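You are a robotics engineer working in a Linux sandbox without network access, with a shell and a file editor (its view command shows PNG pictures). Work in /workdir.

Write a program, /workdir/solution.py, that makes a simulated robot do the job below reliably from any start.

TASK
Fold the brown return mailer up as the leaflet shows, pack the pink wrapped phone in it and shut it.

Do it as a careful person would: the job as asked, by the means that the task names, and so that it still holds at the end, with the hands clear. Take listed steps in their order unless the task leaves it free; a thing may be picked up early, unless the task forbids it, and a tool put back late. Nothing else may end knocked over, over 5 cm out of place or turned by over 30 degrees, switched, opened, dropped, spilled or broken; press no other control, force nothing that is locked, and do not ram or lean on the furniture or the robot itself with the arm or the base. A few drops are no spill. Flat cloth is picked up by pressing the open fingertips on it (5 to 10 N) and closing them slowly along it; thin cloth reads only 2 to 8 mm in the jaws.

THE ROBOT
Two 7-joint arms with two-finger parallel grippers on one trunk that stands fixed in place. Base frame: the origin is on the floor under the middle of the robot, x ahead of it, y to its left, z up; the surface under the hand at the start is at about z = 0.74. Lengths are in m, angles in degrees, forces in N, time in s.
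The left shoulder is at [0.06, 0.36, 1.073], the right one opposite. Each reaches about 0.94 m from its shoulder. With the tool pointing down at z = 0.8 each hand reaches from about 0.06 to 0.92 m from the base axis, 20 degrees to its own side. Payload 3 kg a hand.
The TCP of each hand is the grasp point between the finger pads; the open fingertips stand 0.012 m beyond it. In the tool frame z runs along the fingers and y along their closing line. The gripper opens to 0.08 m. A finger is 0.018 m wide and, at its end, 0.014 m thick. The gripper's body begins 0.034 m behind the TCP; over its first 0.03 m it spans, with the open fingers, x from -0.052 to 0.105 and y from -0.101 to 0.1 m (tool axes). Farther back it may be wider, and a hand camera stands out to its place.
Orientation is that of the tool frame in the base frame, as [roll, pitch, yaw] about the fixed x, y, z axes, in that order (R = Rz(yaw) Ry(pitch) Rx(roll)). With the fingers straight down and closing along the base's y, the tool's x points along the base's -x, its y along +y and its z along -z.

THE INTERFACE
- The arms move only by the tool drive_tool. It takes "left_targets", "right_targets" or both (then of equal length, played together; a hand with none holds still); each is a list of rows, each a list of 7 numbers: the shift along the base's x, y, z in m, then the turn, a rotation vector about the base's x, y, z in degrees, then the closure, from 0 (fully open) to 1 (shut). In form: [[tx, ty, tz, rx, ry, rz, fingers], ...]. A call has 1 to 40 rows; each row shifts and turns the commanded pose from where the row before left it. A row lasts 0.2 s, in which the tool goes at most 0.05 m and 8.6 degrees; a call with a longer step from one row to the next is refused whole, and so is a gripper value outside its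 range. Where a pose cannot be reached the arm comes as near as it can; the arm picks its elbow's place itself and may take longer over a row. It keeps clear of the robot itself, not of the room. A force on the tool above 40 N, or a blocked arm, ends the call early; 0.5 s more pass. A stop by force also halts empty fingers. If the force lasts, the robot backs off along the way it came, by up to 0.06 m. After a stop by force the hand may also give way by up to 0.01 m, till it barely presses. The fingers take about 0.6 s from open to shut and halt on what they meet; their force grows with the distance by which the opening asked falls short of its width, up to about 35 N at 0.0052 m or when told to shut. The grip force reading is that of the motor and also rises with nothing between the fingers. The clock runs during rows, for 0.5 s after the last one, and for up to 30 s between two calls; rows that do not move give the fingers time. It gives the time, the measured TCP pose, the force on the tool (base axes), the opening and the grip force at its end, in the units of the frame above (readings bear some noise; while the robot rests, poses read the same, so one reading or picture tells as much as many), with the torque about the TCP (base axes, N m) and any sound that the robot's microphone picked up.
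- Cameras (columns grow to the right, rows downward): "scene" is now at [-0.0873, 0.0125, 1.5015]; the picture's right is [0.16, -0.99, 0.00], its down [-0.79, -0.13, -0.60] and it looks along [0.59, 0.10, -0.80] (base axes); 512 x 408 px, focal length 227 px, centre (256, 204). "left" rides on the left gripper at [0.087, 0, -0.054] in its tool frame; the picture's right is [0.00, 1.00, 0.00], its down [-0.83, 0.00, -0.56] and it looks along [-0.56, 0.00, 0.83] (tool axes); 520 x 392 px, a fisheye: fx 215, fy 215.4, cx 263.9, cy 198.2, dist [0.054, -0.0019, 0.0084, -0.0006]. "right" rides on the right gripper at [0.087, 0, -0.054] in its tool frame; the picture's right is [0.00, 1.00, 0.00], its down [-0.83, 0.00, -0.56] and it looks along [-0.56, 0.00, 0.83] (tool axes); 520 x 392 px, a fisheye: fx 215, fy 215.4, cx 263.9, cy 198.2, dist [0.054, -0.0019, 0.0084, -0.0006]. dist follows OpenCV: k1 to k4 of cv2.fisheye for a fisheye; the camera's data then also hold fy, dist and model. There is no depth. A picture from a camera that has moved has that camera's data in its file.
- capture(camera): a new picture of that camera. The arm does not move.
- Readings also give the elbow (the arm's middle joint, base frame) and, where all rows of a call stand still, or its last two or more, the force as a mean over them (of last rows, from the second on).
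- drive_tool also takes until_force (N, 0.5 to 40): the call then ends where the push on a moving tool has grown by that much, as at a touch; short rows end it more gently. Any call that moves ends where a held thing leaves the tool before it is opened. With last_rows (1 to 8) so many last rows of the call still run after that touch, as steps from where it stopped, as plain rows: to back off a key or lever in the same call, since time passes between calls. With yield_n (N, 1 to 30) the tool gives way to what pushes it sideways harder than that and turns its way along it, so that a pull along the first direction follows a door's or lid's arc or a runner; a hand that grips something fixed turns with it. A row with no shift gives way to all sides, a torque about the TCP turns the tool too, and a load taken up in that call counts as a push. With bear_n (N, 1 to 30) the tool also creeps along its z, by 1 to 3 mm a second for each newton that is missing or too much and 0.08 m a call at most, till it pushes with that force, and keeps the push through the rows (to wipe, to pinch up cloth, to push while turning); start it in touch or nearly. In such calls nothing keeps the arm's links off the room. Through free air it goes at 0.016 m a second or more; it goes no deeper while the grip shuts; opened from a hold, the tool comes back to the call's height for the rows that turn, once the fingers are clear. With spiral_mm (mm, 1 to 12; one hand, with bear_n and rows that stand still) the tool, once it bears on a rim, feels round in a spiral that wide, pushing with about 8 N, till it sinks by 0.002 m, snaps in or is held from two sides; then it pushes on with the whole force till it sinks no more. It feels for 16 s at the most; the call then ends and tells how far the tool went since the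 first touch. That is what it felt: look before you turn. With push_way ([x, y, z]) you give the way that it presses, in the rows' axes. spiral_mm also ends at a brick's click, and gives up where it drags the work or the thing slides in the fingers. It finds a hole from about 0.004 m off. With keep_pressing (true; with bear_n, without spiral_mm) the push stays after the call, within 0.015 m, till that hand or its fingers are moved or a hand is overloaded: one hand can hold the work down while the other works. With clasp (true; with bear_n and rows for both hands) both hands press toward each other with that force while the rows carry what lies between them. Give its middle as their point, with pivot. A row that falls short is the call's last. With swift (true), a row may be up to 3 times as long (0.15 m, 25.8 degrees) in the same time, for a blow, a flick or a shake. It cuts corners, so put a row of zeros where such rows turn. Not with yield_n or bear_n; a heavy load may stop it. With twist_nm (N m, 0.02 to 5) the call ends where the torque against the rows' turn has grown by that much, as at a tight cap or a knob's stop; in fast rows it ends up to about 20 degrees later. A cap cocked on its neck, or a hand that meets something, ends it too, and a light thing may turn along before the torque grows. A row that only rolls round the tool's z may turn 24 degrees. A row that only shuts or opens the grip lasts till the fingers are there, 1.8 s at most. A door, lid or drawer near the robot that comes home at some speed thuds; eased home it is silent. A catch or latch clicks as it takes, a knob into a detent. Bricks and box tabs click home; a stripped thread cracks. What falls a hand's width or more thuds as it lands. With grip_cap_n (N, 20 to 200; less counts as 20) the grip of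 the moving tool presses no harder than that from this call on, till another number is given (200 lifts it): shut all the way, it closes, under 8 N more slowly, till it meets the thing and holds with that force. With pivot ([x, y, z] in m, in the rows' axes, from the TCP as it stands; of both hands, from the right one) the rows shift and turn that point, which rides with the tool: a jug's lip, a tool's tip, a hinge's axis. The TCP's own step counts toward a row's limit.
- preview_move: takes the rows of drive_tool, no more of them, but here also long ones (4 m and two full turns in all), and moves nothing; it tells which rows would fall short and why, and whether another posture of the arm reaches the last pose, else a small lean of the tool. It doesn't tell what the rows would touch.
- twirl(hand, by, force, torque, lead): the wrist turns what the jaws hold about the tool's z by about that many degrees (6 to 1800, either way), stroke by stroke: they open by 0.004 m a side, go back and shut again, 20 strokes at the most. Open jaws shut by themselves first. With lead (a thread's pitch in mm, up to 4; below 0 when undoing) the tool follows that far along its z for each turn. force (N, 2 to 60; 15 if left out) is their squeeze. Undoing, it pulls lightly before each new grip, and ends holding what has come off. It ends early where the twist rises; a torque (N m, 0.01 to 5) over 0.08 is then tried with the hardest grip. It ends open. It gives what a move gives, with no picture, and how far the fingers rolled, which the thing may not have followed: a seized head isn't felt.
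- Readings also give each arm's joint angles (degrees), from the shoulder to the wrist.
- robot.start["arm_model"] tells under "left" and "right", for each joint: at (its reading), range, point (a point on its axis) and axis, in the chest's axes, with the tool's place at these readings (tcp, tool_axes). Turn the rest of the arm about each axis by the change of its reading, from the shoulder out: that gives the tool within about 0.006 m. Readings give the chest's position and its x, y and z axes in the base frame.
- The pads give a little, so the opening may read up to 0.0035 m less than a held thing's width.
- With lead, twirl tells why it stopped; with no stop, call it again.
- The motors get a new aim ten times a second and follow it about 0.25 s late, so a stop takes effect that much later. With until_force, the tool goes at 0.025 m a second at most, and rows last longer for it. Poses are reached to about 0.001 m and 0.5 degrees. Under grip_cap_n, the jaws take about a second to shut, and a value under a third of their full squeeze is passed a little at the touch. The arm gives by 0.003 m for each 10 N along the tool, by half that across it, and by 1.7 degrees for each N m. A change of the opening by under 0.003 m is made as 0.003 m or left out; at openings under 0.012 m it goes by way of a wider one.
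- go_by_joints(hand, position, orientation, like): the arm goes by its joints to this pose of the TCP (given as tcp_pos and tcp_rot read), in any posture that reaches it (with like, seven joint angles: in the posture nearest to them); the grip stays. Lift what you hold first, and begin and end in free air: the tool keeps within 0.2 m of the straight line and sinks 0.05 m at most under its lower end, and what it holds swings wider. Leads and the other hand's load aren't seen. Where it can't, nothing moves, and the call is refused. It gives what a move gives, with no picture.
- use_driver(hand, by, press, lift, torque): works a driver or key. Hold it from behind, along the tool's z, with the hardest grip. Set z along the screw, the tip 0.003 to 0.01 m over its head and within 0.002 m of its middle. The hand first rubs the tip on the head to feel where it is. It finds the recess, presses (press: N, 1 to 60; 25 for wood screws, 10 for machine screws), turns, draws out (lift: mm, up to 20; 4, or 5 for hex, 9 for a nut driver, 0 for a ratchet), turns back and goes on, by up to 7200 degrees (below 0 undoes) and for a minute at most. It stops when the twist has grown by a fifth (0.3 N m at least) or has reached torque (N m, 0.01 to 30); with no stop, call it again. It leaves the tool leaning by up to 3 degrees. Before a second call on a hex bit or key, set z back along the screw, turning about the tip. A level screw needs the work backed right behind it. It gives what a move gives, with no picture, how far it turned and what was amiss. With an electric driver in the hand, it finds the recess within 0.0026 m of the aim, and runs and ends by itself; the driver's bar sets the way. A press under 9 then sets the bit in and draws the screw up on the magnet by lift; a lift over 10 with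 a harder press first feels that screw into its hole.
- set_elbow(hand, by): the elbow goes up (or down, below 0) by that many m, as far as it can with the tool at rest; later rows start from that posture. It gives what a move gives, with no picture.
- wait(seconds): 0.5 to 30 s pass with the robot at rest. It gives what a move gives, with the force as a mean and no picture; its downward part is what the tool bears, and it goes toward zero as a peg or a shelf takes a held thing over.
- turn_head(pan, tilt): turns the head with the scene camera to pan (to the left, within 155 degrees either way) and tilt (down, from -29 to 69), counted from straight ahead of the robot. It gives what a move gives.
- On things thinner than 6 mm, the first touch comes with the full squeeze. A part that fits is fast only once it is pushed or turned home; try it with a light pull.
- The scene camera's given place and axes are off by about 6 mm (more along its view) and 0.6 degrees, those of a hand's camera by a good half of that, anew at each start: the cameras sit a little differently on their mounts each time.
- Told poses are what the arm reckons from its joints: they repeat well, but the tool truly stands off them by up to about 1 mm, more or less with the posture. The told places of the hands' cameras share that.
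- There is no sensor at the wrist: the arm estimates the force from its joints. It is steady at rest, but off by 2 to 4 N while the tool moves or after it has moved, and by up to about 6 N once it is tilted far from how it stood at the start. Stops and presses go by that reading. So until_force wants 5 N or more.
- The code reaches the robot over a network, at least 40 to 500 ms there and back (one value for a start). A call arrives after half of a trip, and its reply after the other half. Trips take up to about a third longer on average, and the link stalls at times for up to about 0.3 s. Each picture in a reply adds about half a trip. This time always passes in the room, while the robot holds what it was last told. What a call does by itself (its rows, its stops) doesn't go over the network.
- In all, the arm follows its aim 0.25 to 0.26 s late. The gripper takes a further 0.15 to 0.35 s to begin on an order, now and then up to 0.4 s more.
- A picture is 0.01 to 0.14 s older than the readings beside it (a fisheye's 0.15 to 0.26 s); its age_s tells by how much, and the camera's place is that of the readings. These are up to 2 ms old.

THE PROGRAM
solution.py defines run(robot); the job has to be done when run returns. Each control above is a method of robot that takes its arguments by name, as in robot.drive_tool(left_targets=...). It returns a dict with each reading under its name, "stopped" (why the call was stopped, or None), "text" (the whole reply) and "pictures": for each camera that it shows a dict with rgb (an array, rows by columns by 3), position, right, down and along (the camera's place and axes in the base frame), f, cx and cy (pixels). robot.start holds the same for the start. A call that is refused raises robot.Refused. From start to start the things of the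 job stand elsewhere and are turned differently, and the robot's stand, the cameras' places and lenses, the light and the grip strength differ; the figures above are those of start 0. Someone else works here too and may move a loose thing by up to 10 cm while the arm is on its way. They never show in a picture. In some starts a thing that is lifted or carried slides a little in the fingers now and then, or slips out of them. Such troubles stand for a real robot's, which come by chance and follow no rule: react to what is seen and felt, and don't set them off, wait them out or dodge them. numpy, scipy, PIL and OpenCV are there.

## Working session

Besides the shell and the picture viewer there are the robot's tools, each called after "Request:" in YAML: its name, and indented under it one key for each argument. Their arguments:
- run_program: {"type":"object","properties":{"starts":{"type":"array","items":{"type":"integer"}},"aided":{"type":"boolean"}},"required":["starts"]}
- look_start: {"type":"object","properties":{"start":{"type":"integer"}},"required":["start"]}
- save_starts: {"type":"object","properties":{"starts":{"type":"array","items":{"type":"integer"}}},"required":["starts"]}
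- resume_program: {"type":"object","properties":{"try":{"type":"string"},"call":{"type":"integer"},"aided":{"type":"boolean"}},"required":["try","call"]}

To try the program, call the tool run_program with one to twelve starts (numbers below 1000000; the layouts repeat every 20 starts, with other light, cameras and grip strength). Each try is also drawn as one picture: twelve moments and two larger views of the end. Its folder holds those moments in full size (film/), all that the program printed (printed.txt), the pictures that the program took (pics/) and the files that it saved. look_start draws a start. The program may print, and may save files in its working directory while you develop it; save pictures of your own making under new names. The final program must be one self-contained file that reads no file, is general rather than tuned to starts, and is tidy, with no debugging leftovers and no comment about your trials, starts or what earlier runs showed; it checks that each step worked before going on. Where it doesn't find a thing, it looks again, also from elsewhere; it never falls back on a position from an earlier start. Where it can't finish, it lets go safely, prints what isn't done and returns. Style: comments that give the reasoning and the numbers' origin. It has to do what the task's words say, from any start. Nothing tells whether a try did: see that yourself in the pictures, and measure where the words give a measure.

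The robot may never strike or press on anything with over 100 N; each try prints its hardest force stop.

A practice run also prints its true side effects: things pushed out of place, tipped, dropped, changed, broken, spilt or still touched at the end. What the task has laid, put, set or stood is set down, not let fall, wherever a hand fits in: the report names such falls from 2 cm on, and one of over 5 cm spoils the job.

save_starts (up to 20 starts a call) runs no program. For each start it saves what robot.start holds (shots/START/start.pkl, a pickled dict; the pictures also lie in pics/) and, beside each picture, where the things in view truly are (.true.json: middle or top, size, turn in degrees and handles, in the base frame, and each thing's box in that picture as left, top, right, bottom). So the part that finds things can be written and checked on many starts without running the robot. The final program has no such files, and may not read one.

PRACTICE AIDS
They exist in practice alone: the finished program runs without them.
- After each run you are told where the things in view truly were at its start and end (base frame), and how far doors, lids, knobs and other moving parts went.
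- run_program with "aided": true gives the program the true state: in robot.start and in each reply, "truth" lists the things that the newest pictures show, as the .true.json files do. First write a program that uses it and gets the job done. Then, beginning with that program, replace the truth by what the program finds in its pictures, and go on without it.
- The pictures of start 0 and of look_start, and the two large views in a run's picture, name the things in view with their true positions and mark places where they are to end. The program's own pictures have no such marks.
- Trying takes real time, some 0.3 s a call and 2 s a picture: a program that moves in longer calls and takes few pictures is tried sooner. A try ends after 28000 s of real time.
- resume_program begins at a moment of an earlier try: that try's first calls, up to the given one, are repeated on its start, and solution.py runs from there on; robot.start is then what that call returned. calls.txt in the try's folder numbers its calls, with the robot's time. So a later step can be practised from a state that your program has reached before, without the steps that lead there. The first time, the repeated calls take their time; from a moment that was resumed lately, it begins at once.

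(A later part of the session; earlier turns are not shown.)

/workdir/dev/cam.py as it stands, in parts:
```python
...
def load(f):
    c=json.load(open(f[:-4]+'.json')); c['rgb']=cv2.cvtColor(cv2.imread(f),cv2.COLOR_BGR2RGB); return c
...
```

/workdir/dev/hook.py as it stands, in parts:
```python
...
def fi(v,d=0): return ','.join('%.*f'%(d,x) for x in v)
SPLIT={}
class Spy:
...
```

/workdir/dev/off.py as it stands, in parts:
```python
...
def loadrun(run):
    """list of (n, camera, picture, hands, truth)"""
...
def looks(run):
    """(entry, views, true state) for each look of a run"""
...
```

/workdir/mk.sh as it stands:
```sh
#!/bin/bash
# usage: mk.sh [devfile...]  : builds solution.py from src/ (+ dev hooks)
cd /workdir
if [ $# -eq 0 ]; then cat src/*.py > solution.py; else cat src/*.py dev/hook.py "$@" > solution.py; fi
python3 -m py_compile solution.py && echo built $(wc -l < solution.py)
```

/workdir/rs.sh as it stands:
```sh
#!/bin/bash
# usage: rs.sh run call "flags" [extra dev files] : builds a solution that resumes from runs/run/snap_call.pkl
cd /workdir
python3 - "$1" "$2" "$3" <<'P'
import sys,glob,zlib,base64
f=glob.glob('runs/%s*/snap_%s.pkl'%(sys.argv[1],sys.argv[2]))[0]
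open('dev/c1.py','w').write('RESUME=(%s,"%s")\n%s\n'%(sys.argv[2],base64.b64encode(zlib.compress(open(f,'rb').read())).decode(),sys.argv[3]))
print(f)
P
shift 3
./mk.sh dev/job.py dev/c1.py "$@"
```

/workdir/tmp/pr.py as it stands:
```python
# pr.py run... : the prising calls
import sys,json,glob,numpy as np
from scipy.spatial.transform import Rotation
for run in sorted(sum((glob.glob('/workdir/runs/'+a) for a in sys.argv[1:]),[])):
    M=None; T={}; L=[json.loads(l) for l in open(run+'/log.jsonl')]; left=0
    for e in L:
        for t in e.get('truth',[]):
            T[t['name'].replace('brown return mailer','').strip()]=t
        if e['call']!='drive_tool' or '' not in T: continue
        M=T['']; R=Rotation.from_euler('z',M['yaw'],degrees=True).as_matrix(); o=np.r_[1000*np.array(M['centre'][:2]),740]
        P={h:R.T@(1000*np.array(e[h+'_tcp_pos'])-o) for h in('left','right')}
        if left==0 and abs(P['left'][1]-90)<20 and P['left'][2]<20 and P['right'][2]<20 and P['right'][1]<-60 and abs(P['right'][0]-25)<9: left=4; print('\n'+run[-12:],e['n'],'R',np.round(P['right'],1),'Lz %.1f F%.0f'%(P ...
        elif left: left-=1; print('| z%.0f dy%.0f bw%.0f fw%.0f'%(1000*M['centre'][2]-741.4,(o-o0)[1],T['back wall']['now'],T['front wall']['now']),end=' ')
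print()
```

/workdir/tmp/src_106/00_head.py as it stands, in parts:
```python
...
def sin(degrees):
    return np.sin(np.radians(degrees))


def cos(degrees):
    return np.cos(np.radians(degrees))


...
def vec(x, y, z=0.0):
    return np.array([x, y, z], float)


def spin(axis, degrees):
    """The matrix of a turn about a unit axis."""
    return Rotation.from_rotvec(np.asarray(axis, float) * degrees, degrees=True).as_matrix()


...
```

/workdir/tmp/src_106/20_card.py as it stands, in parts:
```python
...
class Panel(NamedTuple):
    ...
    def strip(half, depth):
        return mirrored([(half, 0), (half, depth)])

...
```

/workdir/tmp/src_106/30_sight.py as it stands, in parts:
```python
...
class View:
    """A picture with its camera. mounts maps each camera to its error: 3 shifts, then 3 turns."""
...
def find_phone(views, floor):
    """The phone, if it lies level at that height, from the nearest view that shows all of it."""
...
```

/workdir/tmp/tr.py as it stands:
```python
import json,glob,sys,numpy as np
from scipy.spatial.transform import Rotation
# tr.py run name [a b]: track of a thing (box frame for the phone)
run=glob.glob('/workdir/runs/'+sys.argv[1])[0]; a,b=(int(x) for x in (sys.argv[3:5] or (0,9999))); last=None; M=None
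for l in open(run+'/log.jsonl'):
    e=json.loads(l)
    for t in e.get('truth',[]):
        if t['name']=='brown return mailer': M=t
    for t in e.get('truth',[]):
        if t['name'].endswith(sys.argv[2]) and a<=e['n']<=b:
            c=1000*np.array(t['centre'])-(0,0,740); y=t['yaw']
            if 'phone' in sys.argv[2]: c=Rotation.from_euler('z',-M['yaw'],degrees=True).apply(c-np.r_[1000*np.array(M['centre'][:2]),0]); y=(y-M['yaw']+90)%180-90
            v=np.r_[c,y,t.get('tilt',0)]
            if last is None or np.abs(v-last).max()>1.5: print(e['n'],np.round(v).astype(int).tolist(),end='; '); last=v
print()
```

```bash
cd /workdir; python3 tmp/lg.py 108_start53 110 168 | grep -v go_b | grep -v ",2[12][0-9] F.*,2[12][0-9] F" | cut -c1-200; python3 tmp/pr.py "108_*"; python3 tmp/pr.py "107_*"
```

```text
111 driv 192 l:22,78,17 F-3,1,21 w64 r:25,-80,15 F1,-0,1 w46  | 459,117,1
112 driv 197 l:22,79,17 F-3,2,22 w64 r:24,-79,62 F0,0,0 w46  bwall=4 | 460,117,1
113 driv 203 l:22,79,17 F-1,6,21 w64 r:-24,-107,17 F-4,-18,3 w70  | 460,119,1
114 driv 207 l:22,-23,16 F-3,2,20 w64 r:-22,-110,18 F0,0,1 w70  bwall=6 | 460,128,0
115 driv 212 r:-22,-109,26 F-1,2,1 w70  | 460,128,0
116 driv 216 l:21,15,16 F-2,2,20 w64 r:-22,-108,26 F-1,1,1 w70  | 460,128,0
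117 driv 222 l:21,15,16 F-2,1,20 w64 r:-24,-45,26 F0,-0,2 w70  | 460,128,0
118 wait 238  | 460,128,0
119 driv 242 l:21,15,16 F-3,2,21 w64 r:-22,-110,80 F-0,-0,-0 w70  | 460,128,0
120 driv 243 l:19,75,70 F-0,-1,-0 w64 r:-22,-109,81 F0,-0,1 w70  | 460,128,0
130 driv 259 l:21,80,70 F1,0,-1 w64 r:24,-78,75 F-1,-0,0 w46  | 460,128,0
134 driv 264 l:22,79,17 F-4,1,18 w64 r:25,-80,15 F0,1,0 w46  bwall=1 | 460,128,0
135 driv 270 l:22,77,16 F-5,4,22 w64 r:24,-82,61 F-2,0,0 w46  bwall=13 Rout=2 | 460,131,0
136 driv 275 l:22,78,16 F-4,2,20 w64 r:-22,-100,17 F-1,-2,0 w70  Lout=2 | 460,130,0
137 driv 280 l:22,-16,18 F-1,3,7 w64 r:-23,-103,16 F0,-4,-1 w70  fwall=16 | 461,133,0 stopped in row 19 (left hand): the force on the tool passed its limit at 40 N (the readings are from after the sto
138 driv 282 l:26,-18,20 F0,0,2 w78 r:-20,-106,16 F-0,-2,1 w70  fwall=10 | 458,136,0
139 driv 286 l:24,2,217 F0,-1,0 w78 r:-20,-107,16 F0,-1,1 w70  fwall=7 | 458,137,0
140 driv 287 r:-20,-107,16 F0,-1,1 w80  | 458,137,0
151 driv 306 l:21,79,68 F-0,1,0 w64 r:24,-78,74 F0,0,0 w46  | 458,136,0
156 driv 312 l:20,78,17 F-4,1,24 w64 r:24,-79,16 F1,1,1 w46  bwall=1 | 458,136,0
157 driv 318 l:21,76,17 F-5,2,27 w64 r:24,-81,62 F-0,1,1 w46  bwall=13 | 458,138,0
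158 driv 323 l:21,76,17 F-4,1,27 w64 r:-23,-99,18 F-1,-0,1 w70  bwall=11 | 458,138,0
159 driv 328 l:21,-17,16 F-2,2,22 w64 r:-23,-100,17 F-1,-2,-2 w70  fwall=26 | 458,139,0
160 driv 332 l:21,-17,16 F-2,1,22 w64 r:-23,-99,26 F-1,1,0 w70  fwall=37 | 458,139,0
161 driv 336 l:21,22,17 F-3,4,23 w64 r:-23,-99,26 F-0,-1,-0 w70  | 458,139,0
162 driv 343 l:21,22,17 F-2,4,23 w64 r:-23,-38,30 F-2,-10,11 w70  fwall=143 Lfear=-18 Rfear=-18 | 458,139,0
163 wait 359 l:21,21,17 F-2,4,23 w64 r:-23,-38,29 F-1,-7,9 w70  fwall=145 Lfear=-25 Rfear=-25 | 458,140,0
164 driv 363 r:-22,-99,81 F0,-0,1 w70  fwall=86 Lfear=-11 Rfear=-11 | 458,140,0
165 driv 365 l:20,81,69 F-1,-2,-1 w64 r:-22,-99,81 F1,0,2 w70  | 458,140,0

/108_start41 114 R [ 24.7 -79.5  14.9] Lz 17.3 F17 Rz F3 | z11 dy2 bw12 fw1 | z11 dy2 bw12 fw1 | z-0 dy3 bw12 fw25 | z-0 dy3 bw12 fw38 
/108_start43 113 R [ 24.  -78.7  15.1] Lz 17.2 F23 Rz F-1 | z11 dy2 bw12 fw1 | z11 dy2 bw12 fw1 | z-0 dy3 bw12 fw26 | z-0 dy3 bw12 fw38 
/108_start44 90 R [ 24.6 -79.3  16. ] Lz 17.4 F17 Rz F0 | z11 dy3 bw12 fw1 | z11 dy3 bw12 fw1 | z-0 dy6 bw12 fw23 | z-0 dy6 bw12 fw35 
/108_start45 118 R [ 26.4 -80.4  14.9] Lz 17.3 F23 Rz F-0 | z11 dy1 bw12 fw1 | z11 dy1 bw12 fw1 | z-0 dy3 bw12 fw24 | z-0 dy3 bw12 fw37 
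/108_start46 112 R [ 26.2 -80.5  15.4] Lz 17.6 F20 Rz F2 | z11 dy1 bw12 fw1 | z11 dy1 bw12 fw1 | z-0 dy2 bw12 fw25 | z-0 dy2 bw12 fw37 
/108_start48 114 R [ 23.7 -79.6  15.2] Lz 17.5 F20 Rz F2 | z11 dy2 bw12 fw1 | z11 dy2 bw12 fw1 | z-0 dy2 bw12 fw26 | z-0 dy2 bw12 fw38 
/108_start53 111 R [ 25.1 -80.   15.2] Lz 16.7 F21 Rz F1 | z4 dy0 bw4 fw0 | z5 dy2 bw5 fw-1 | z-0 dy11 bw6 fw0 | z-0 dy11 bw6 fw0 
/108_start53 134 R [ 24.6 -80.2  15.1] Lz 16.9 F18 Rz F0 | z12 dy3 bw13 fw1 | z12 dy2 bw13 fw1 | z2 dy5 bw13 fw16 | z3 dy8 bw12 fw10 
/108_start53 156 R [ 23.6 -79.3  15.6] Lz 16.8 F24 Rz F1 | z12 dy2 bw13 fw7 | z11 dy2 bw11 fw7 | z-0 dy3 bw11 fw26 | z-0 dy3 bw11 fw37 

/107_start42 147 R [ 26.3 -78.8  15.6] Lz 17.5 F20 Rz F1 | z8 dy1 bw8 fw0 | z8 dy1 bw8 fw-0 | z-0 dy9 bw9 fw18 | z-0 dy9 bw9 fw33 
/107_start49 176 R [ 25.3 -79.7  15.1] Lz 17.4 F18 Rz F6 | z11 dy2 bw12 fw1 | z11 dy2 bw12 fw1 | z-0 dy4 bw12 fw23 | z-0 dy4 bw12 fw36 
/107_start50 89 R [ 24.6 -80.3  15.2] Lz 17.2 F23 Rz F2 | z11 dy1 bw12 fw1 | z11 dy1 bw12 fw1 | z-0 dy2 bw12 fw25 | z-0 dy2 bw12 fw37 
/107_start54 146 R [ 25.6 -79.5  15. ] Lz 17.4 F22 Rz F2 | z11 dy2 bw12 fw1 | z11 dy2 bw12 fw1 | z-0 dy3 bw12 fw26 | z-0 dy3 bw12 fw38 
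/107_start55 95 R [ 25.2 -80.1  14.8] Lz 17.5 F19 Rz F3 | z11 dy2 bw12 fw1 | z11 dy2 bw12 fw1 | z-0 dy3 bw12 fw25 | z-0 dy3 bw12 fw38 
/107_start59 135 R [ 26.1 -78.7  15.5] Lz 17.5 F21 Rz F5 | z11 dy2 bw12 fw1 | z11 dy2 bw12 fw1 | z-0 dy3 bw12 fw26 | z-0 dy3 bw12 fw38 
```

```bash
cd /workdir; python3 tmp/tr.py 108_start45 leaflet | cut -c1-150; python3 tmp/tr.py 108_start45 "wrapped phone" | cut -c1-150; python3 tmp/lg.py 108_start45 368 378 -b | grep -v go_b | cut -c1-200;  python3 tmp/tr.py 108_start41 "wrapped phone" | cut -c1-150; python3 tmp/lg.py 108_start41 372 392 | grep -v go_b | cut -c1-200; python3 tmp/lg.py 108_start41 500 515 | grep -v go_b | cut -c1-200
```

```text
73 [772, 70, 133, -77, 0]; 
0 [229, 71, 11, -83, 0]; 38 [230, 72, 43, -83, 0]; 39 [242, 335, 43, 83, 0]; 40 [243, 334, 11, 83, 0]; 69 [368, 60, 11, 36, 0]; 70 [219, -221, 11, -15
368 driv 660 l:436,145,41 F-1,1,0 w3 r:599,-244,222 F0,0,-0 w80  Ltop=94 Linn=85 Lout=89 fwall=89 bwall=89 Rfear=89 Rinn=86 Rtop=93 Rout=89 | 489,79,-90
370 driv 663 l:436,145,41 F-0,3,2 w3 r:600,-244,97 F0,1,-0 w80  | 489,79,-90
372 driv 666 l:436,145,41 F1,3,2 w3 r:599,-245,22 F1,1,-0 w80  | 489,79,-90
373 driv 668 l:436,145,41 F1,2,2 w3 r:599,-245,22 F1,1,-0 w0  | 489,79,-90
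374 driv 669 l:436,145,41 F1,2,2 w17  | 488,79,-90
375 driv 672 l:434,178,220 F0,4,0 w17 r:599,-245,22 F1,3,-1 w0  | 488,79,-90
376 driv 674 r:599,-245,22 F1,3,-1 w14  | 488,79,-90
377 driv 677 l:434,178,220 F-1,3,1 w17 r:598,-245,220 F0,1,-1 w14  | 488,79,-90
378 driv 679 l:469,208,220 F-0,0,0 w80 r:551,-163,220 F2,-1,-2 w80  | 488,79,-90
0 [-316, 91, 11, 40, 0]; 44 [-316, 91, 43, 40, 0]; 45 [-371, 22, 43, 32, 0]; 46 [-371, 22, 11, 32, 0]; 69 [-205, -262, 11, 84, 0]; 70 [-156, -268, 11,
373 driv 669 l:-66,-53,41 F3,1,-1 w3 r:8,1,31 F1,1,14 w61  bwall=87 lid=-62 | 482,60,-90
374 driv 670 l:-66,-53,41 F2,0,-2 w3 r:8,0,30 F-3,1,10 w55  | 482,60,-90
375 driv 672 l:-65,-53,41 F4,2,-2 w3 r:8,-1,34 F-2,-1,2 w55  lid=-58 | 482,60,-90
376 driv 673 l:-67,-53,41 F2,2,-1 w3 r:26,-0,30 F2,-5,13 w55  lid=-63 | 482,59,-90
377 driv 675 l:-66,-53,41 F2,-3,1 w3 r:26,2,32 F-1,-0,2 w63  lid=-58 | 481,59,-90
378 driv 677 l:-65,-53,41 F1,0,-0 w3 r:28,-0,75 F-2,-3,1 w63  bwall=89 lid=-35 | 482,60,-90
380 driv 680 l:-66,-54,41 F-0,-0,-1 w3 r:26,1,32 F-3,2,13 w62  bwall=87 lid=-62 | 482,60,-90
381 driv 682 l:-65,-53,41 F1,0,-1 w3 r:27,1,31 F-1,-0,11 w55  | 482,60,-90
382 driv 682 l:-65,-53,41 F2,3,-1 w3 r:27,-1,34 F-3,-1,1 w55  lid=-59 | 482,60,-90
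383 driv 684 l:-65,-54,41 F21,5,-1 w3 r:30,-1,32 F-21,-5,11 w55  lid=-62 | 481,52,-91
384 driv 687 l:-66,-53,41 F6,-2,-0 w3 r:31,0,35 F-2,0,3 w63  lid=-56 | 480,58,-91
385 driv 689 l:-65,-53,41 F3,1,-0 w3 r:46,-1,75 F-2,-1,-1 w63  bwall=89 lid=-35 | 482,60,-90
386 driv 692 l:-65,-53,41 F2,-0,-1 w3 r:130,-80,145 F-1,0,1 w63  | 482,60,-90
387 driv 694 l:-66,-53,41 F2,0,0 w36 r:129,-80,146 F-2,-0,1 w63  | 482,59,-90
388 driv 696 l:-113,-54,102 F2,2,-1 w36 r:129,-80,146 F-1,-0,1 w63  | 482,59,-90
391 driv 700 l:-113,-54,220 F3,1,1 w36 r:129,-79,221 F-1,-2,1 w63  | 482,59,-90
392 driv 701 l:-161,24,219 F1,-1,-1 w80 r:159,23,220 F-2,-3,0 w80  | 482,59,-90
500 driv 876 l:-2,38,67 F0,1,3 w59 r:-1,-79,97 F-1,-2,-0 w60  tuck=62 lid=56 bwall=92 fwall=90 Lwing=103 Rwing=103 Ltop=90 Linn=89 Rtop=90 Rinn=90 Lout=89 Rout=89 | 435,89,-90
501 driv 878 l:-2,35,67 F0,3,1 w59 r:-2,-58,76 F-1,-5,1 w60  tuck=106 lid=59 | 438,89,-90
502 driv 880 l:-2,35,63 F1,4,5 w60 r:-2,-58,69 F0,-5,2 w60  tuck=110 lid=62 | 439,89,-90
503 driv 881 l:-2,35,60 F0,3,7 w60 r:-3,-59,66 F-0,-4,2 w60  tuck=108 lid=65 | 439,89,-90
504 driv 882 l:-2,34,56 F1,4,7 w60 r:-2,-62,64 F-0,-3,1 w60  tuck=102 lid=69 | 439,89,-90
505 driv 883 l:-2,35,54 F-1,3,8 w60 r:-3,-63,65 F-1,-0,0 w60  lid=72 | 439,89,-90
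506 driv 884 l:-2,36,52 F-1,3,4 w59 r:-2,-136,108 F-2,1,1 w60  | 437,89,-90
507 driv 887 l:-2,38,58 F1,8,28 w71 r:-3,-121,108 F-1,2,-0 w60  lid=80 tuck=97 | 422,88,-90
508 driv 889 l:-2,39,113 F1,1,-1 w72 r:-2,-118,108 F-0,1,-1 w60  lid=78 Rwing=110 | 420,89,-90
511 driv 894 l:-2,39,220 F2,1,0 w72 r:-2,-119,220 F-1,-1,-2 w60  | 420,89,-90
514 driv 902 l:-82,25,220 F2,0,-1 w80 r:78,-55,220 F-0,-2,0 w80  | 420,89,-90
515 driv 904 l:-162,12,220 F2,0,1 w80 r:158,11,220 F-2,-0,-0 w80  | 420,89,-90
```

```bash
cd /workdir; cat tmp/tr.py; python3 tmp/tr.py 108_start41 "wrapped phone" 350 540 | cut -c1-900;  python3 tmp/tr.py 108_start45 "wrapped phone" 340 420 | cut -c1-900; python3 tmp/tr.py 108_start48 "wrapped phone" 360 420 | cut -c1-900; sed -n '/^# The phone/,$p' src/30_sight.py | head -5; grep -n "^def \|^class " src/30_sight.py
```

```text
import json,glob,sys,numpy as np
from scipy.spatial.transform import Rotation
# tr.py run name [a b]: track of a thing (box frame for the phone)
run=glob.glob('/workdir/runs/'+sys.argv[1])[0]; a,b=(int(x) for x in (sys.argv[3:5] or (0,9999))); last=None; M=None
for l in open(run+'/log.jsonl'):
    e=json.loads(l)
    for t in e.get('truth',[]):
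        if t['name']=='brown return mailer': M=t
    for t in e.get('truth',[]):
        if t['name'].endswith(sys.argv[2]) and a<=e['n']<=b:
            c=1000*np.array(t['centre'])-(0,0,740); y=t['yaw']
            if 'phone' in sys.argv[2]: c=Rotation.from_euler('z',-M['yaw'],degrees=True).apply(c-np.r_[1000*np.array(M['centre'][:2]),0]); y=(y-M['yaw']+90)%180-90
            v=np.r_[c,y,t.get('tilt',0)]
            if last is None or np.abs(v-last).max()>1.5: print(e['n'],np.round(v).astype(int).tolist(),end='; '); last=v
print()
350 [305, 127, 11, 59, 0]; 359 [303, 134, 11, 60, 0]; 367 [303, 133, 43, 60, 0]; 368 [11, -2, 29, -1, 1]; 369 [2, 0, 17, -1, 1]; 370 [2, 2, 14, 0, 0]; 374 [2, 0, 14, 0, 0]; 375 [2, -1, 17, 0, 0]; 376 [20, 0, 14, 0, 0]; 382 [21, -1, 17, 1, 1]; 383 [23, -1, 15, 0, 1]; 384 [21, -1, 14, 0, 0]; 409 [21, -1, 17, 0, 0]; 411 [21, 0, 14, 0, 0]; 438 [21, -2, 14, -1, 1]; 469 [21, -4, 14, 0, 0]; 498 [21, -6, 14, 0, 0]; 507 [21, -4, 23, -1, 12]; 508 [17, -3, 14, -1, 0]; 
356 [328, 116, 11, 60, 0]; 372 [362, 188, 11, 61, 0]; 403 [362, 188, 43, 61, 0]; 404 [12, -1, 29, -1, 1]; 405 [2, 0, 17, -1, 1]; 406 [2, 1, 14, -1, 0]; 
360 [281, 164, 11, 89, 0]; 365 [281, 166, 11, 89, 0]; 388 [280, 165, 43, 89, 0]; 389 [12, -2, 29, 0, 1]; 390 [2, 1, 17, -1, 1]; 391 [1, 2, 14, 0, 0]; 416 [1, 2, 17, 0, 0]; 418 [1, 2, 15, 0, 1]; 
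13:class View:
141:def overlap(views, state):
147:def square(half, spacing):
153:def search(views, state, shifts, turns):
171:def scan(views, state, creases):
181:def motions(state, keys, index, points):
198:class Fit(NamedTuple):
209:def fit(views, state, spread, reaches=(10, 7, 5, 3, 3), calibrate=False):
254:def lid_by_print(views, state):
274:class Phone(NamedTuple):
283:def find_phone(views, floor):
```

```bash
cd /workdir; export OMP_NUM_THREADS=1; sed -n 266,322p src/30_sight.py; cat dev/off.py; cat > tmp/t1.py <<'E'
exec(open('/workdir/dev/off.py').read())
import inspect
E
cat tmp/phb2.py
```

```text
    return max(np.arange(30.0, 100), key=likeness)


PHONE_LENGTH, PHONE_WIDTH, PHONE_HEIGHT = 126.0, 56.0, 22.0
SLEEVE_LENGTH = 110.0  # the pink part; the phone's black end stands out of it


class Phone(NamedTuple):
    middle: np.ndarray  # in the base frame, with z = 0
    yaw: float

    def outline(self):
        return block_points(-vec(PHONE_LENGTH, PHONE_WIDTH) / 2, vec(PHONE_LENGTH, PHONE_WIDTH) / 2, 14) \
            @ spin(Z, self.yaw).T + self.middle


def find_phone(views, floor):
    """The phone, if it lies level at that height, from the nearest view that shows all of it."""
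    found = []
    for view in views:
        pink = view.pink & ~view.hidden
        count, labels = cv2.connectedComponents(cv2.dilate(pink.astype(np.uint8), np.ones((3, 3), np.uint8)))
        sizes = np.bincount(labels[pink], minlength=count)
        for label in np.flatnonzero(sizes > 60):
            hull = cv2.convexHull(np.argwhere(pink & (labels == label))[:, ::-1].astype(np.int32))
            inside = cv2.fillConvexPoly(np.zeros(view.shape, np.uint8), hull, 1) > 0
            # Red parts have a pink fringe, but are red within.
            if sizes[label] < 0.25 * inside.sum() or (view.brown[inside] > 1.3).mean() > 0.1:
                continue
            origin, rays = view.place()[0], view.rays(hull[:, 0].astype(float))
            cut_off = view.sample(view.hidden, hull + 2 * square(1, 1)[:, :2], 1.0).any()
            if cut_off or rays[:, 2].max() > -0.2:
                continue
            # A block's plan is where its silhouette, cast on its top and on its bottom, overlaps.
            top, bottom = ((origin + rays * (floor + z - origin[2]) / rays[:, 2:])[:, :2].astype(np.float32)
                           for z in (PHONE_HEIGHT - 3, 5))
            area, plan = cv2.intersectConvexConvex(top, bottom)
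            if area < 100:
                continue
            middle, size, yaw = cv2.minAreaRect(plan)
            if abs(max(size) - SLEEVE_LENGTH) > 12 or abs(min(size) - PHONE_WIDTH) > 12:
                continue
            yaw += 90 * (size[0] < size[1])
            along = spin(Z, yaw) @ X
            # A shadow is as dark as the black end, but keeps the colour of the table or the card.
            patch = block_points(vec(SLEEVE_LENGTH / 2 + 3, -16, 17), vec(SLEEVE_LENGTH / 2 + 13, 16, 17), 3)
            ends = np.array([patch @ spin(Z, way).T for way in (yaw, yaw + 180)]) + vec(*middle, floor)
            colour = np.ptp(view.picture["rgb"], axis=2) + view.picture["rgb"].max(axis=2) / 4
            ahead, behind = np.median(view.sample(colour, view.pixels(ends), 255), axis=1)
            middle = vec(*middle) + along * np.sign(behind - ahead) * (PHONE_LENGTH - SLEEVE_LENGTH) / 2
            found.append((np.linalg.norm(middle + Z * floor - origin), Phone(middle, yaw)))
    return min(found, key=lambda entry: entry[0])[1] if found else None


import sys,json,glob,os,time
exec(''.join(open(f).read() for f in sorted(glob.glob('/workdir/src/*.py'))))
exec(open('/workdir/dev/hook.py').read())
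def loadrun(run):
    """list of (n, camera, picture, hands, truth)"""
    run=glob.glob('/workdir/runs/'+run)[0]
    L=[json.loads(l) for l in open(run+'/log.jsonl')]
    pics=[f for f in sorted(glob.glob(run+'/pics/*.png'),key=lambda f:int(os.path.basename(f).split('_')[0])) if not os.path.basename(f).startswith('000')]
    out=[]; T={}; last=None; k=0
    for e in L:
        for t in e.get('truth',[]): T[short(t['name'])]=t
        if 'left_tcp_pos' in e: last=e
        if e['call']=='capture':
            f=pics[k]; k+=1
            assert e['camera'] in f,(e['camera'],f)
            c=json.load(open(f[:-4]+'.json')); c['rgb']=cv2.cvtColor(cv2.imread(f),cv2.COLOR_BGR2RGB)
            hands={h:Pose(np.multiply(last[h+'_tcp_pos'],1000),Rotation.from_euler('xyz',last[h+'_tcp_rot'],degrees=True).as_matrix(),1000*last[h+'_gripper_width']) for h in HANDS}
            out.append((e['n'],e['camera'],c,hands,dict(T)))
    return out
def newmounts(): return {c:np.zeros(6) for c in MOUNT_SPREAD}
def draw(view,state,scale=2,reach=3):
    im=cv2.resize(view.picture['rgb'][...,::-1],None,fx=scale,fy=scale,interpolation=cv2.INTER_CUBIC)
    hid=cv2.resize(view.hidden.astype(np.uint8),None,fx=scale,fy=scale,interpolation=cv2.INTER_NEAREST)>0
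    im[hid]=im[hid]*0.6
    idx,P,ac,d=view.edges(*rim(state),reach)
    for p,dd in zip(view.pixels(P),d):
        cv2.circle(im,tuple(np.round((p+.5)*scale-.5).astype(int)),1,(0,255,0) if abs(dd)<1.5 else (0,0,255),-1)
    return im
import pickle
def looks(run):
    """(entry, views, true state) for each look of a run"""
    D=loadrun(run); f=open(glob.glob('/workdir/runs/'+run)[0]+'/looks.pkl','rb'); out=[]
    while True:
        try: e=pickle.load(f)
        except EOFError: break
        d=[x for x in D if e['n']-2<=x[0]<=e['n']]
        if len(d)<3: continue
        out.append((e,[View(c,p,h,e['mounts']) for n,c,p,h,T in d],truestate(d[-1][4],e['box']) if 'brown return mailer' in d[-1][4] else None,d[-1][4]))
    return out
_j=open('/workdir/dev/job.py').read(); exec(_j[:_j.index('CHEAT=False')])
def mktable(top,things):
    tb=Table.__new__(Table); tb.top,tb.things,tb.shape=top,things.copy(),top.shape; tb.cells=block_points(tb.CORNER,tb.FAR_CORNER,tb.CELL).reshape(*tb.shape,3); tb.inside=tb.signed_distance(tb.top); tb.disregard([vec(0,-750)[None]],1); return tb
exec(open('/workdir/dev/off.py').read())
import pickle
E=[]
for name,n,c,p,h,M,t,single in pickle.load(open('/workdir/tmp/phb.pkl','rb')):
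    try: v=View(c,p,h,M)
    except Snag: continue
    z=1000*t['centre'][2]-11; ph=find_phone([v],z)
    if ph is None:
        if single: print('none',name,n)
        continue
    d=spin(Z,t['yaw']).T@(ph.middle-vec(*np.multiply(t['centre'][:2],1000))); dist=np.linalg.norm(v.place()[0]-ph.middle-Z*z)
    E.append((single,dist,*d[:2],wrap(2*(ph.yaw-t['yaw']))/2))
    if abs(d[0])>(4 if single else 11): print(name,n,c,'single'*single,round(dist),np.round(d[:2],1),round(z))
E=np.array(E)
for nm,m in(('close',E[:,0]>0),('<500',(E[:,0]==0)&(E[:,1]<500)),('far',(E[:,0]==0)&(E[:,1]>=500))): print(nm,m.sum(),E[m,2:].mean(0).round(1),E[m,2:].std(0).round(1))
```

```bash
cd /workdir; export OMP_NUM_THREADS=1; cat > tmp/t1.py <<'E'
exec(open('/workdir/dev/off.py').read())
ims=[]
for run in sorted(glob.glob('runs/10[78]_*')):
    run=os.path.basename(run); D=loadrun(run)
    M=[e['mounts'] for e in (lambda f:[pickle.load(f) for _ in range(4)])(open('runs/%s/looks.pkl'%run,'rb'))][-1]
    for i,(n,c,p,h,T) in enumerate(D):
        if c=='right' and D[i-1][1]!='left' and abs(T['pink wrapped phone']['centre'][2]-.754)<.0015:
            v=View(c,p,h,M); t=T['pink wrapped phone']; ph=find_phone([v],743); R=spin(Z,T['brown return mailer']['yaw'])
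            print(run,n,None if ph is None else fi(R.T@(ph.middle-vec(*np.multiply(t['centre'][:2],1000)))),end='; ')
            if '41' in run or len(ims)<4 and run[-2:] in('43','44'): ims.append(p['rgb'][:,:,::-1])
cv2.imwrite('tmp/v.png',np.hstack([i[:,90:440] for i in ims]))
E
python3 tmp/t1.py
```

```text
107_start42 400 -3,-1,0; 107_start49 508 -3,-2,0; 107_start50 341 -4,-2,0; 107_start54 413 -4,-2,0; 107_start55 393 -5,0,0; 107_start59 402 -5,1,0; 108_start41 372 -21,-1,0; 108_start41 379 None; 108_start43 369 -2,-1,0; 108_start44 346 -4,-1,0; 108_start45 408 -5,-2,0; 108_start46 359 -2,1,0; 108_start48 393 -3,-1,0; 108_start53 397 -2,-0,0; 
```

View /workdir/tmp/v.png

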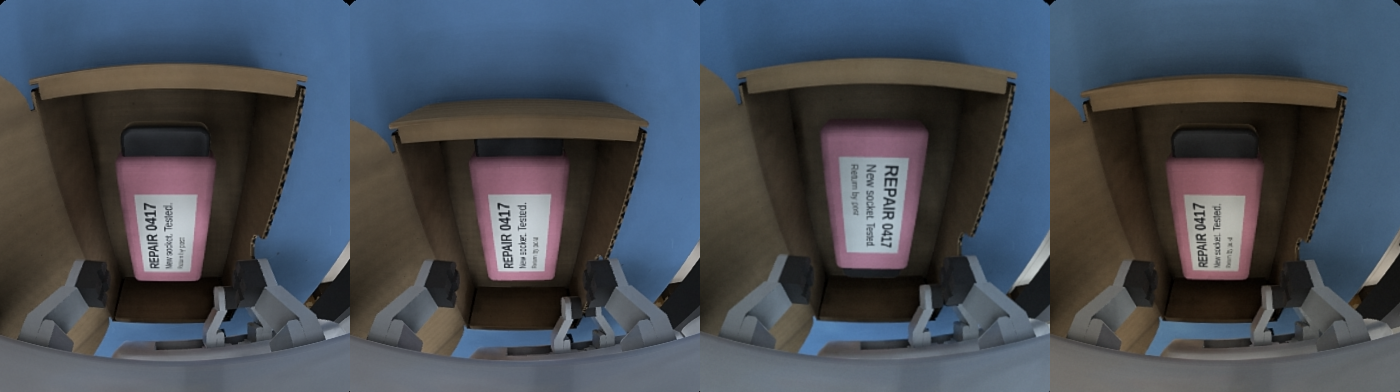

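```bash
cd /workdir; python3 tmp/lg.py 108_start53 24 44 | grep -v go_b | cut -c1-150;  python3 - <<'E'
import json,glob,numpy as np
# leaflet nudges
for run in sorted(glob.glob('/workdir/runs/10[78]_*')):
    last=None; out=[]
    for l in open(run+'/log.jsonl'):
        e=json.loads(l)
        for t in e.get('truth',[]):
            if t['name']=='leaflet':
                v=np.r_[1000*np.array(t['centre'][:2]),t['yaw']]
                if last is None or np.abs(v-last).max()>1.5: out.append((e['n'],np.round(v).astype(int).tolist())); last=v
    if out: print(run[-11:],out)
E
```

```text
24 driv 38 l:-1,172,16 F-0,-1,1 w0 r:-1,-34,17 F0,1,-1 w0  | 504,242,-57
25 driv 39 l:-1,172,15 F-0,-2,3 w0 r:-1,-33,16 F1,-1,4 w0  | 504,242,-57
26 driv 40 l:-1,172,15 F-2,-3,10 w0 r:-1,-33,16 F2,-2,8 w0  | 504,242,-57
27 driv 42 l:-1,172,218 F-0,-0,0 w0 r:-1,-34,220 F0,1,-0 w0  | 504,242,-57
28 driv 46 l:-68,152,218 F0,0,-1 w80 r:65,-39,220 F-1,1,1 w80  | 504,242,-57
30 driv 50 l:-135,129,218 F0,1,1 w80 r:133,-44,220 F-1,2,0 w80  | 504,242,-57
35 driv 58 l:-135,129,218 F-0,-2,1 w80 r:200,-176,220 F-1,-1,1 w80  | 504,242,-57
36 driv 60 l:-135,130,218 F1,-2,1 w80 r:266,-306,220 F-1,0,0 w80  | 504,242,-57
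37 driv 62 l:-135,130,218 F1,-1,1 w80 r:267,-307,98 F-0,-1,-0 w80  | 504,242,-57
39 driv 65 l:-136,130,218 F0,0,-0 w80 r:267,-306,22 F0,1,-0 w80  | 504,242,-57
40 driv 66 r:267,-306,22 F1,0,-0 w56  | 504,242,-57
41 driv 68 l:-135,130,218 F0,1,-0 w80 r:267,-306,54 F0,-1,-2 w56  | 504,242,-57
42 driv 71 l:-136,130,218 F-0,1,0 w80 r:434,-140,54 F-0,0,-2 w56  | 504,242,-57
43 driv 73 r:433,-140,22 F-1,-0,-1 w56  | 504,242,-57
44 driv 75 r:433,-140,22 F-2,-0,-0 w62  | 504,242,-57
107_start42 [(0, [726, 158, -99])]
107_start49 [(0, [801, 121, -92])]
107_start50 [(0, [733, 88, -88])]
107_start54 [(0, [706, 124, -89])]
107_start55 [(388, [902, 258, -61])]
107_start59 [(0, [736, 170, -98])]
108_start41 [(0, [807, 46, -95])]
108_start43 [(85, [832, 200, -99])]
108_start44 [(342, [847, 179, -85])]
108_start45 [(73, [772, 70, -77])]
108_start46 [(0, [776, 213, -90])]
108_start48 [(72, [807, 163, -89])]
108_start53 [(71, [814, 111, -98])]
```

```bash
cd /workdir; sed -i 's/^SPLIT={}/SPLIT={}; LIMIT=None/; s/^            if name==.drive_tool. and s.n in SPLIT:/            if LIMIT and s.n>LIMIT: raise SystemExit\n&/' dev/hook.py; ./rs.sh 108_start53 99 "SPLIT={13:2}; LIMIT=24"
```

```text
runs/108_start53/snap_99.pkl
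built 2154
```

Request:
resume_program:
  try: "108_start53"
  call: 99
  aided: true

```text
start 53: the program ran to its end; ended at 207 s after 25 calls; force stops 0; side effects: return box back is still touched; picture: runs/109_start53/film.png
truly, at the start (base frame, m): brown return mailer middle [0.504, 0.242, 0.741], turned -57.0 degrees; pink wrapped phone middle [0.4, -0.144, 0.751], turned 35.0 degrees; brown return mailer inside top [0.507, 0.244, 0.743], turned -57.0 degrees; brown return mailer left back ear middle [0.504, 0.376, 0.741], turned to 0.0 degrees (shut 90.0, open 0.0); brown return mailer left outer wall middle [0.441, 0.34, 0.741], turned to -0.0 degrees (shut 90.0, open 0.0); brown return mailer left wall top middle [0.427, 0.361, 0.741], turned to 0.0 degrees (shut 90.0, open 0.0); brown return mailer left inner wall middle [0.413, 0.382, 0.741], turned to 0.0 degrees (shut 90.0, open 0.0); brown return mailer left lid wing middle [0.575, 0.405, 0.741], turned to 0.0 degrees (shut 90.0, open 0.0); brown return mailer back wall middle [0.566, 0.283, 0.741], turned to -0.0 degrees (shut 90.0, open 0.0); brown return mailer left front ear middle [0.382, 0.297, 0.741], turned to -0.0 degrees (shut 90.0, open 0.0); brown return mailer lid middle [0.627, 0.322, 0.741], turned to -0.0 degrees (shut 90.0, open 0.0); brown return mailer front wall middle [0.442, 0.202, 0.741], turned to 0.0 degrees (shut 90.0, open 0.0); brown return mailer tuck flap middle [0.685, 0.359, 0.741], turned to -0.0 degrees (shut 90.0, open 0.0); brown return mailer right back ear middle [0.626, 0.188, 0.741], turned to 0.0 degrees (shut 90.0, open 0.0); brown return mailer right lid wing middle [0.681, 0.241, 0.741], turned to 0.0 degrees (shut 90.0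, open 0.0); brown return mailer right outer wall middle [0.567, 0.145, 0.741], turned to -0.0 degrees (shut 90.0, open 0.0)
truly, at the end (base frame, m): brown return mailer middle [0.46, 0.119, 0.752], turned 1.0 degrees; pink wrapped phone middle [0.63, -0.194, 0.751], turned 30.0 degrees; brown return mailer inside top [0.46, 0.123, 0.753], turned 1.0 degrees; brown return mailer back wall middle [0.459, 0.192, 0.742], turned to 12.1 degrees (shut 90.0, open 0.0); brown return mailer front wall middle [0.461, 0.047, 0.768], turned to 1.3 degrees (shut 90.0, open 0.0); brown return mailer lid middle [0.457, 0.264, 0.742], turned to 0.5 degrees (shut 90.0, open 0.0); brown return mailer right back ear middle [0.57, 0.193, 0.742], turned to 0.1 degrees (shut 90.0, open 0.0); brown return mailer right front ear middle [0.573, 0.05, 0.768], turned to 0.0 degrees (shut 90.0, open 0.0); brown return mailer right lid wing middle [0.555, 0.268, 0.742], turned to 0.2 degrees (shut 90.0, open 0.0); brown return mailer right outer wall middle [0.576, 0.121, 0.753], turned to 1.8 degrees (shut 90.0, open 0.0); brown return mailer left back ear middle [0.347, 0.188, 0.742], turned to 0.1 degrees (shut 90.0, open 0.0); brown return mailer tuck flap middle [0.456, 0.333, 0.742], turned to 0.0 degrees (shut 90.0, open 0.0); brown return mailer left front ear middle [0.35, 0.046, 0.768], turned to 0.1 degrees (shut 90.0, open 0.0); brown return mailer left lid wing middle [0.359, 0.264, 0.742], turned to 0.1 degrees (shut 90.0, open 0.0); brown return mailer right wall top middle [0.602, 0.122, 0.754], turned to 0.0 degrees (shut 90.0, open 0.0); brown return mailer left outer wall middle [0.344, 0.117, 0.753], turned to 1.7 degrees (shut 90.0, open 0.0)
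truly, parts that move: brown return mailer left back ear turns from 90 (shut) to 0 (open) degrees: 0 at the start, 0 to 0.1 on the way, 0.1 at the end; brown return mailer left outer wall turns from 90 (shut) to 0 (open) degrees: -0 at the start, -0 to 1.7 on the way, 1.7 at the end; brown return mailer left wall top turns from 90 (shut) to 0 (open) degrees: 0 at the start, 0 to 0 on the way, -0 at the end; brown return mailer left inner wall turns from 90 (shut) to 0 (open) degrees: 0 at the start, 0 to 0 on the way, 0 at the end; brown return mailer left lid wing turns from 90 (shut) to 0 (open) degrees: 0 at the start, 0 to 0.1 on the way, 0.1 at the end; brown return mailer back wall turns from 90 (shut) to 0 (open) degrees: -0 at the start, -0 to 34.4 on the way, 12.1 at the end; brown return mailer left front ear turns from 90 (shut) to 0 (open) degrees: -0 at the start, -0 to 0.1 on the way, 0.1 at the end; brown return mailer lid turns from 90 (shut) to 0 (open) degrees: -0 at the start, -0 to 0.5 on the way, 0.5 at the end
```

```bash
cd /workdir; cat > tmp/pz.py <<'E'
import json,glob,sys,numpy as np
from scipy.spatial.transform import Rotation
run=glob.glob('/workdir/runs/'+sys.argv[1])[0]; T={}; o=None
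for l in open(run+'/log.jsonl'):
    e=json.loads(l)
    for t in e.get('truth',[]): T[t['name'].replace('brown return mailer','').strip()]=t
    if e['n']>=int(sys.argv[2]) and e['call']=='drive_tool':
        M=T['']
        if o is None: R=Rotation.from_euler('z',M['yaw'],degrees=True).as_matrix(); o=np.r_[1000*np.array(M['centre'][:2]),740]
        f=lambda p:R.T@(1000*np.array(p)-o)
        Rt=Rotation.from_euler('xyz',e['right_tcp_rot'],degrees=True).as_matrix(); w=1000*e['right_gripper_width']
        s=np.sign((R.T@Rt[:,1])[1]); tip=f(e['right_tcp_pos'])+R.T@Rt@(0,-s*w/2,12.4)
        b=np.degrees(np.arcsin((1000*M['centre'][2]-741.4)/51.5)); fw=T['front wall']['now']; c=f(T['front wall']['centre']); a=np.radians(b+fw); edge=c+22*np.array([0,-np.cos(a),np.sin(a)])
        print(e['n'],'tip',tip[1:].round(1),'edge',edge[1:].round(1),'w%.1f'%w,'base%.0f bw%.0f fw%.0f'%(b,T['back wall']['now'],fw),'by%.1f'%f(T['back wall']['centre'])[1],'FR',(R.T@e['right_ft_force']).round(0),'FL',(R.T@e['left_ft_force']).round(0))
E
python3 tmp/pz.py 109_start53 12
```

```text
12 tip [-101.7    1.5] edge [-96.    2.3] w45.8 base1 bw-0 fw0 by74.0 FR [ 1. -0.  1.] FL [-3.  2. 21.]
13 tip [-96.    1.6] edge [-96.    2.3] w46.0 base1 bw-0 fw0 by74.0 FR [ 1. -2.  0.] FL [-3.  1. 22.]
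14 tip [-95.4   1.1] edge [-96.    2.3] w46.7 base1 bw-0 fw-0 by74.0 FR [-1. -6.  1.] FL [-3.  1. 21.]
15 tip [-95.4   1.1] edge [-95.    2.3] w47.7 base1 bw-0 fw-0 by75.0 FR [ -1. -11.   2.] FL [-3.  2. 21.]
16 tip [-95.2   2.3] edge [-95.    2.3] w47.7 base1 bw0 fw-0 by75.0 FR [  1. -11.  -0.] FL [-3.  2. 21.]
17 tip [-94.2  15.2] edge [-94.9  15.3] w47.5 base5 bw5 fw1 by75.0 FR [  2. -10.  -0.] FL [-3.  3. 22.]
18 tip [-91.4  34.8] edge [-91.2  35. ] w47.7 base12 bw12 fw4 by75.0 FR [ 1. -9.  1.] FL [-2.  3. 21.]
19 tip [-85.1  54.3] edge [-84.8  54.6] w47.7 base20 bw19 fw6 by75.0 FR [ -1. -10.   1.] FL [-2.  3. 21.]
20 tip [-76.5  72.1] edge [-76.3  72.2] w47.9 base27 bw26 fw6 by75.0 FR [ -2. -10.   3.] FL [-3.  3. 22.]
21 tip [-65.3  89.9] edge [-65.4  90.6] w47.9 base35 bw34 fw7 by75.0 FR [ -0. -11.   6.] FL [-2.  3. 21.]
22 tip [-66.4  88.1] edge [-66.4  88.7] w47.7 base35 bw34 fw7 by75.0 FR [ -2. -10.   7.] FL [-2.  3. 22.]
23 tip [-81.4  62.7] edge [-81.5  63.1] w46.9 base24 bw23 fw4 by75.0 FR [ 1. -6.  5.] FL [-3.  3. 22.]
24 tip [-89.4  44.8] edge [-91.4  33. ] w45.8 base12 bw12 fw1 by75.0 FR [ 1. -1.  2.] FL [-2.  3. 21.]
25 tip [-100.7   47.7] edge [-91.4  33. ] w45.8 base12 bw12 fw1 by75.0 FR [1. 0. 0.] FL [-3.  3. 22.]
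```

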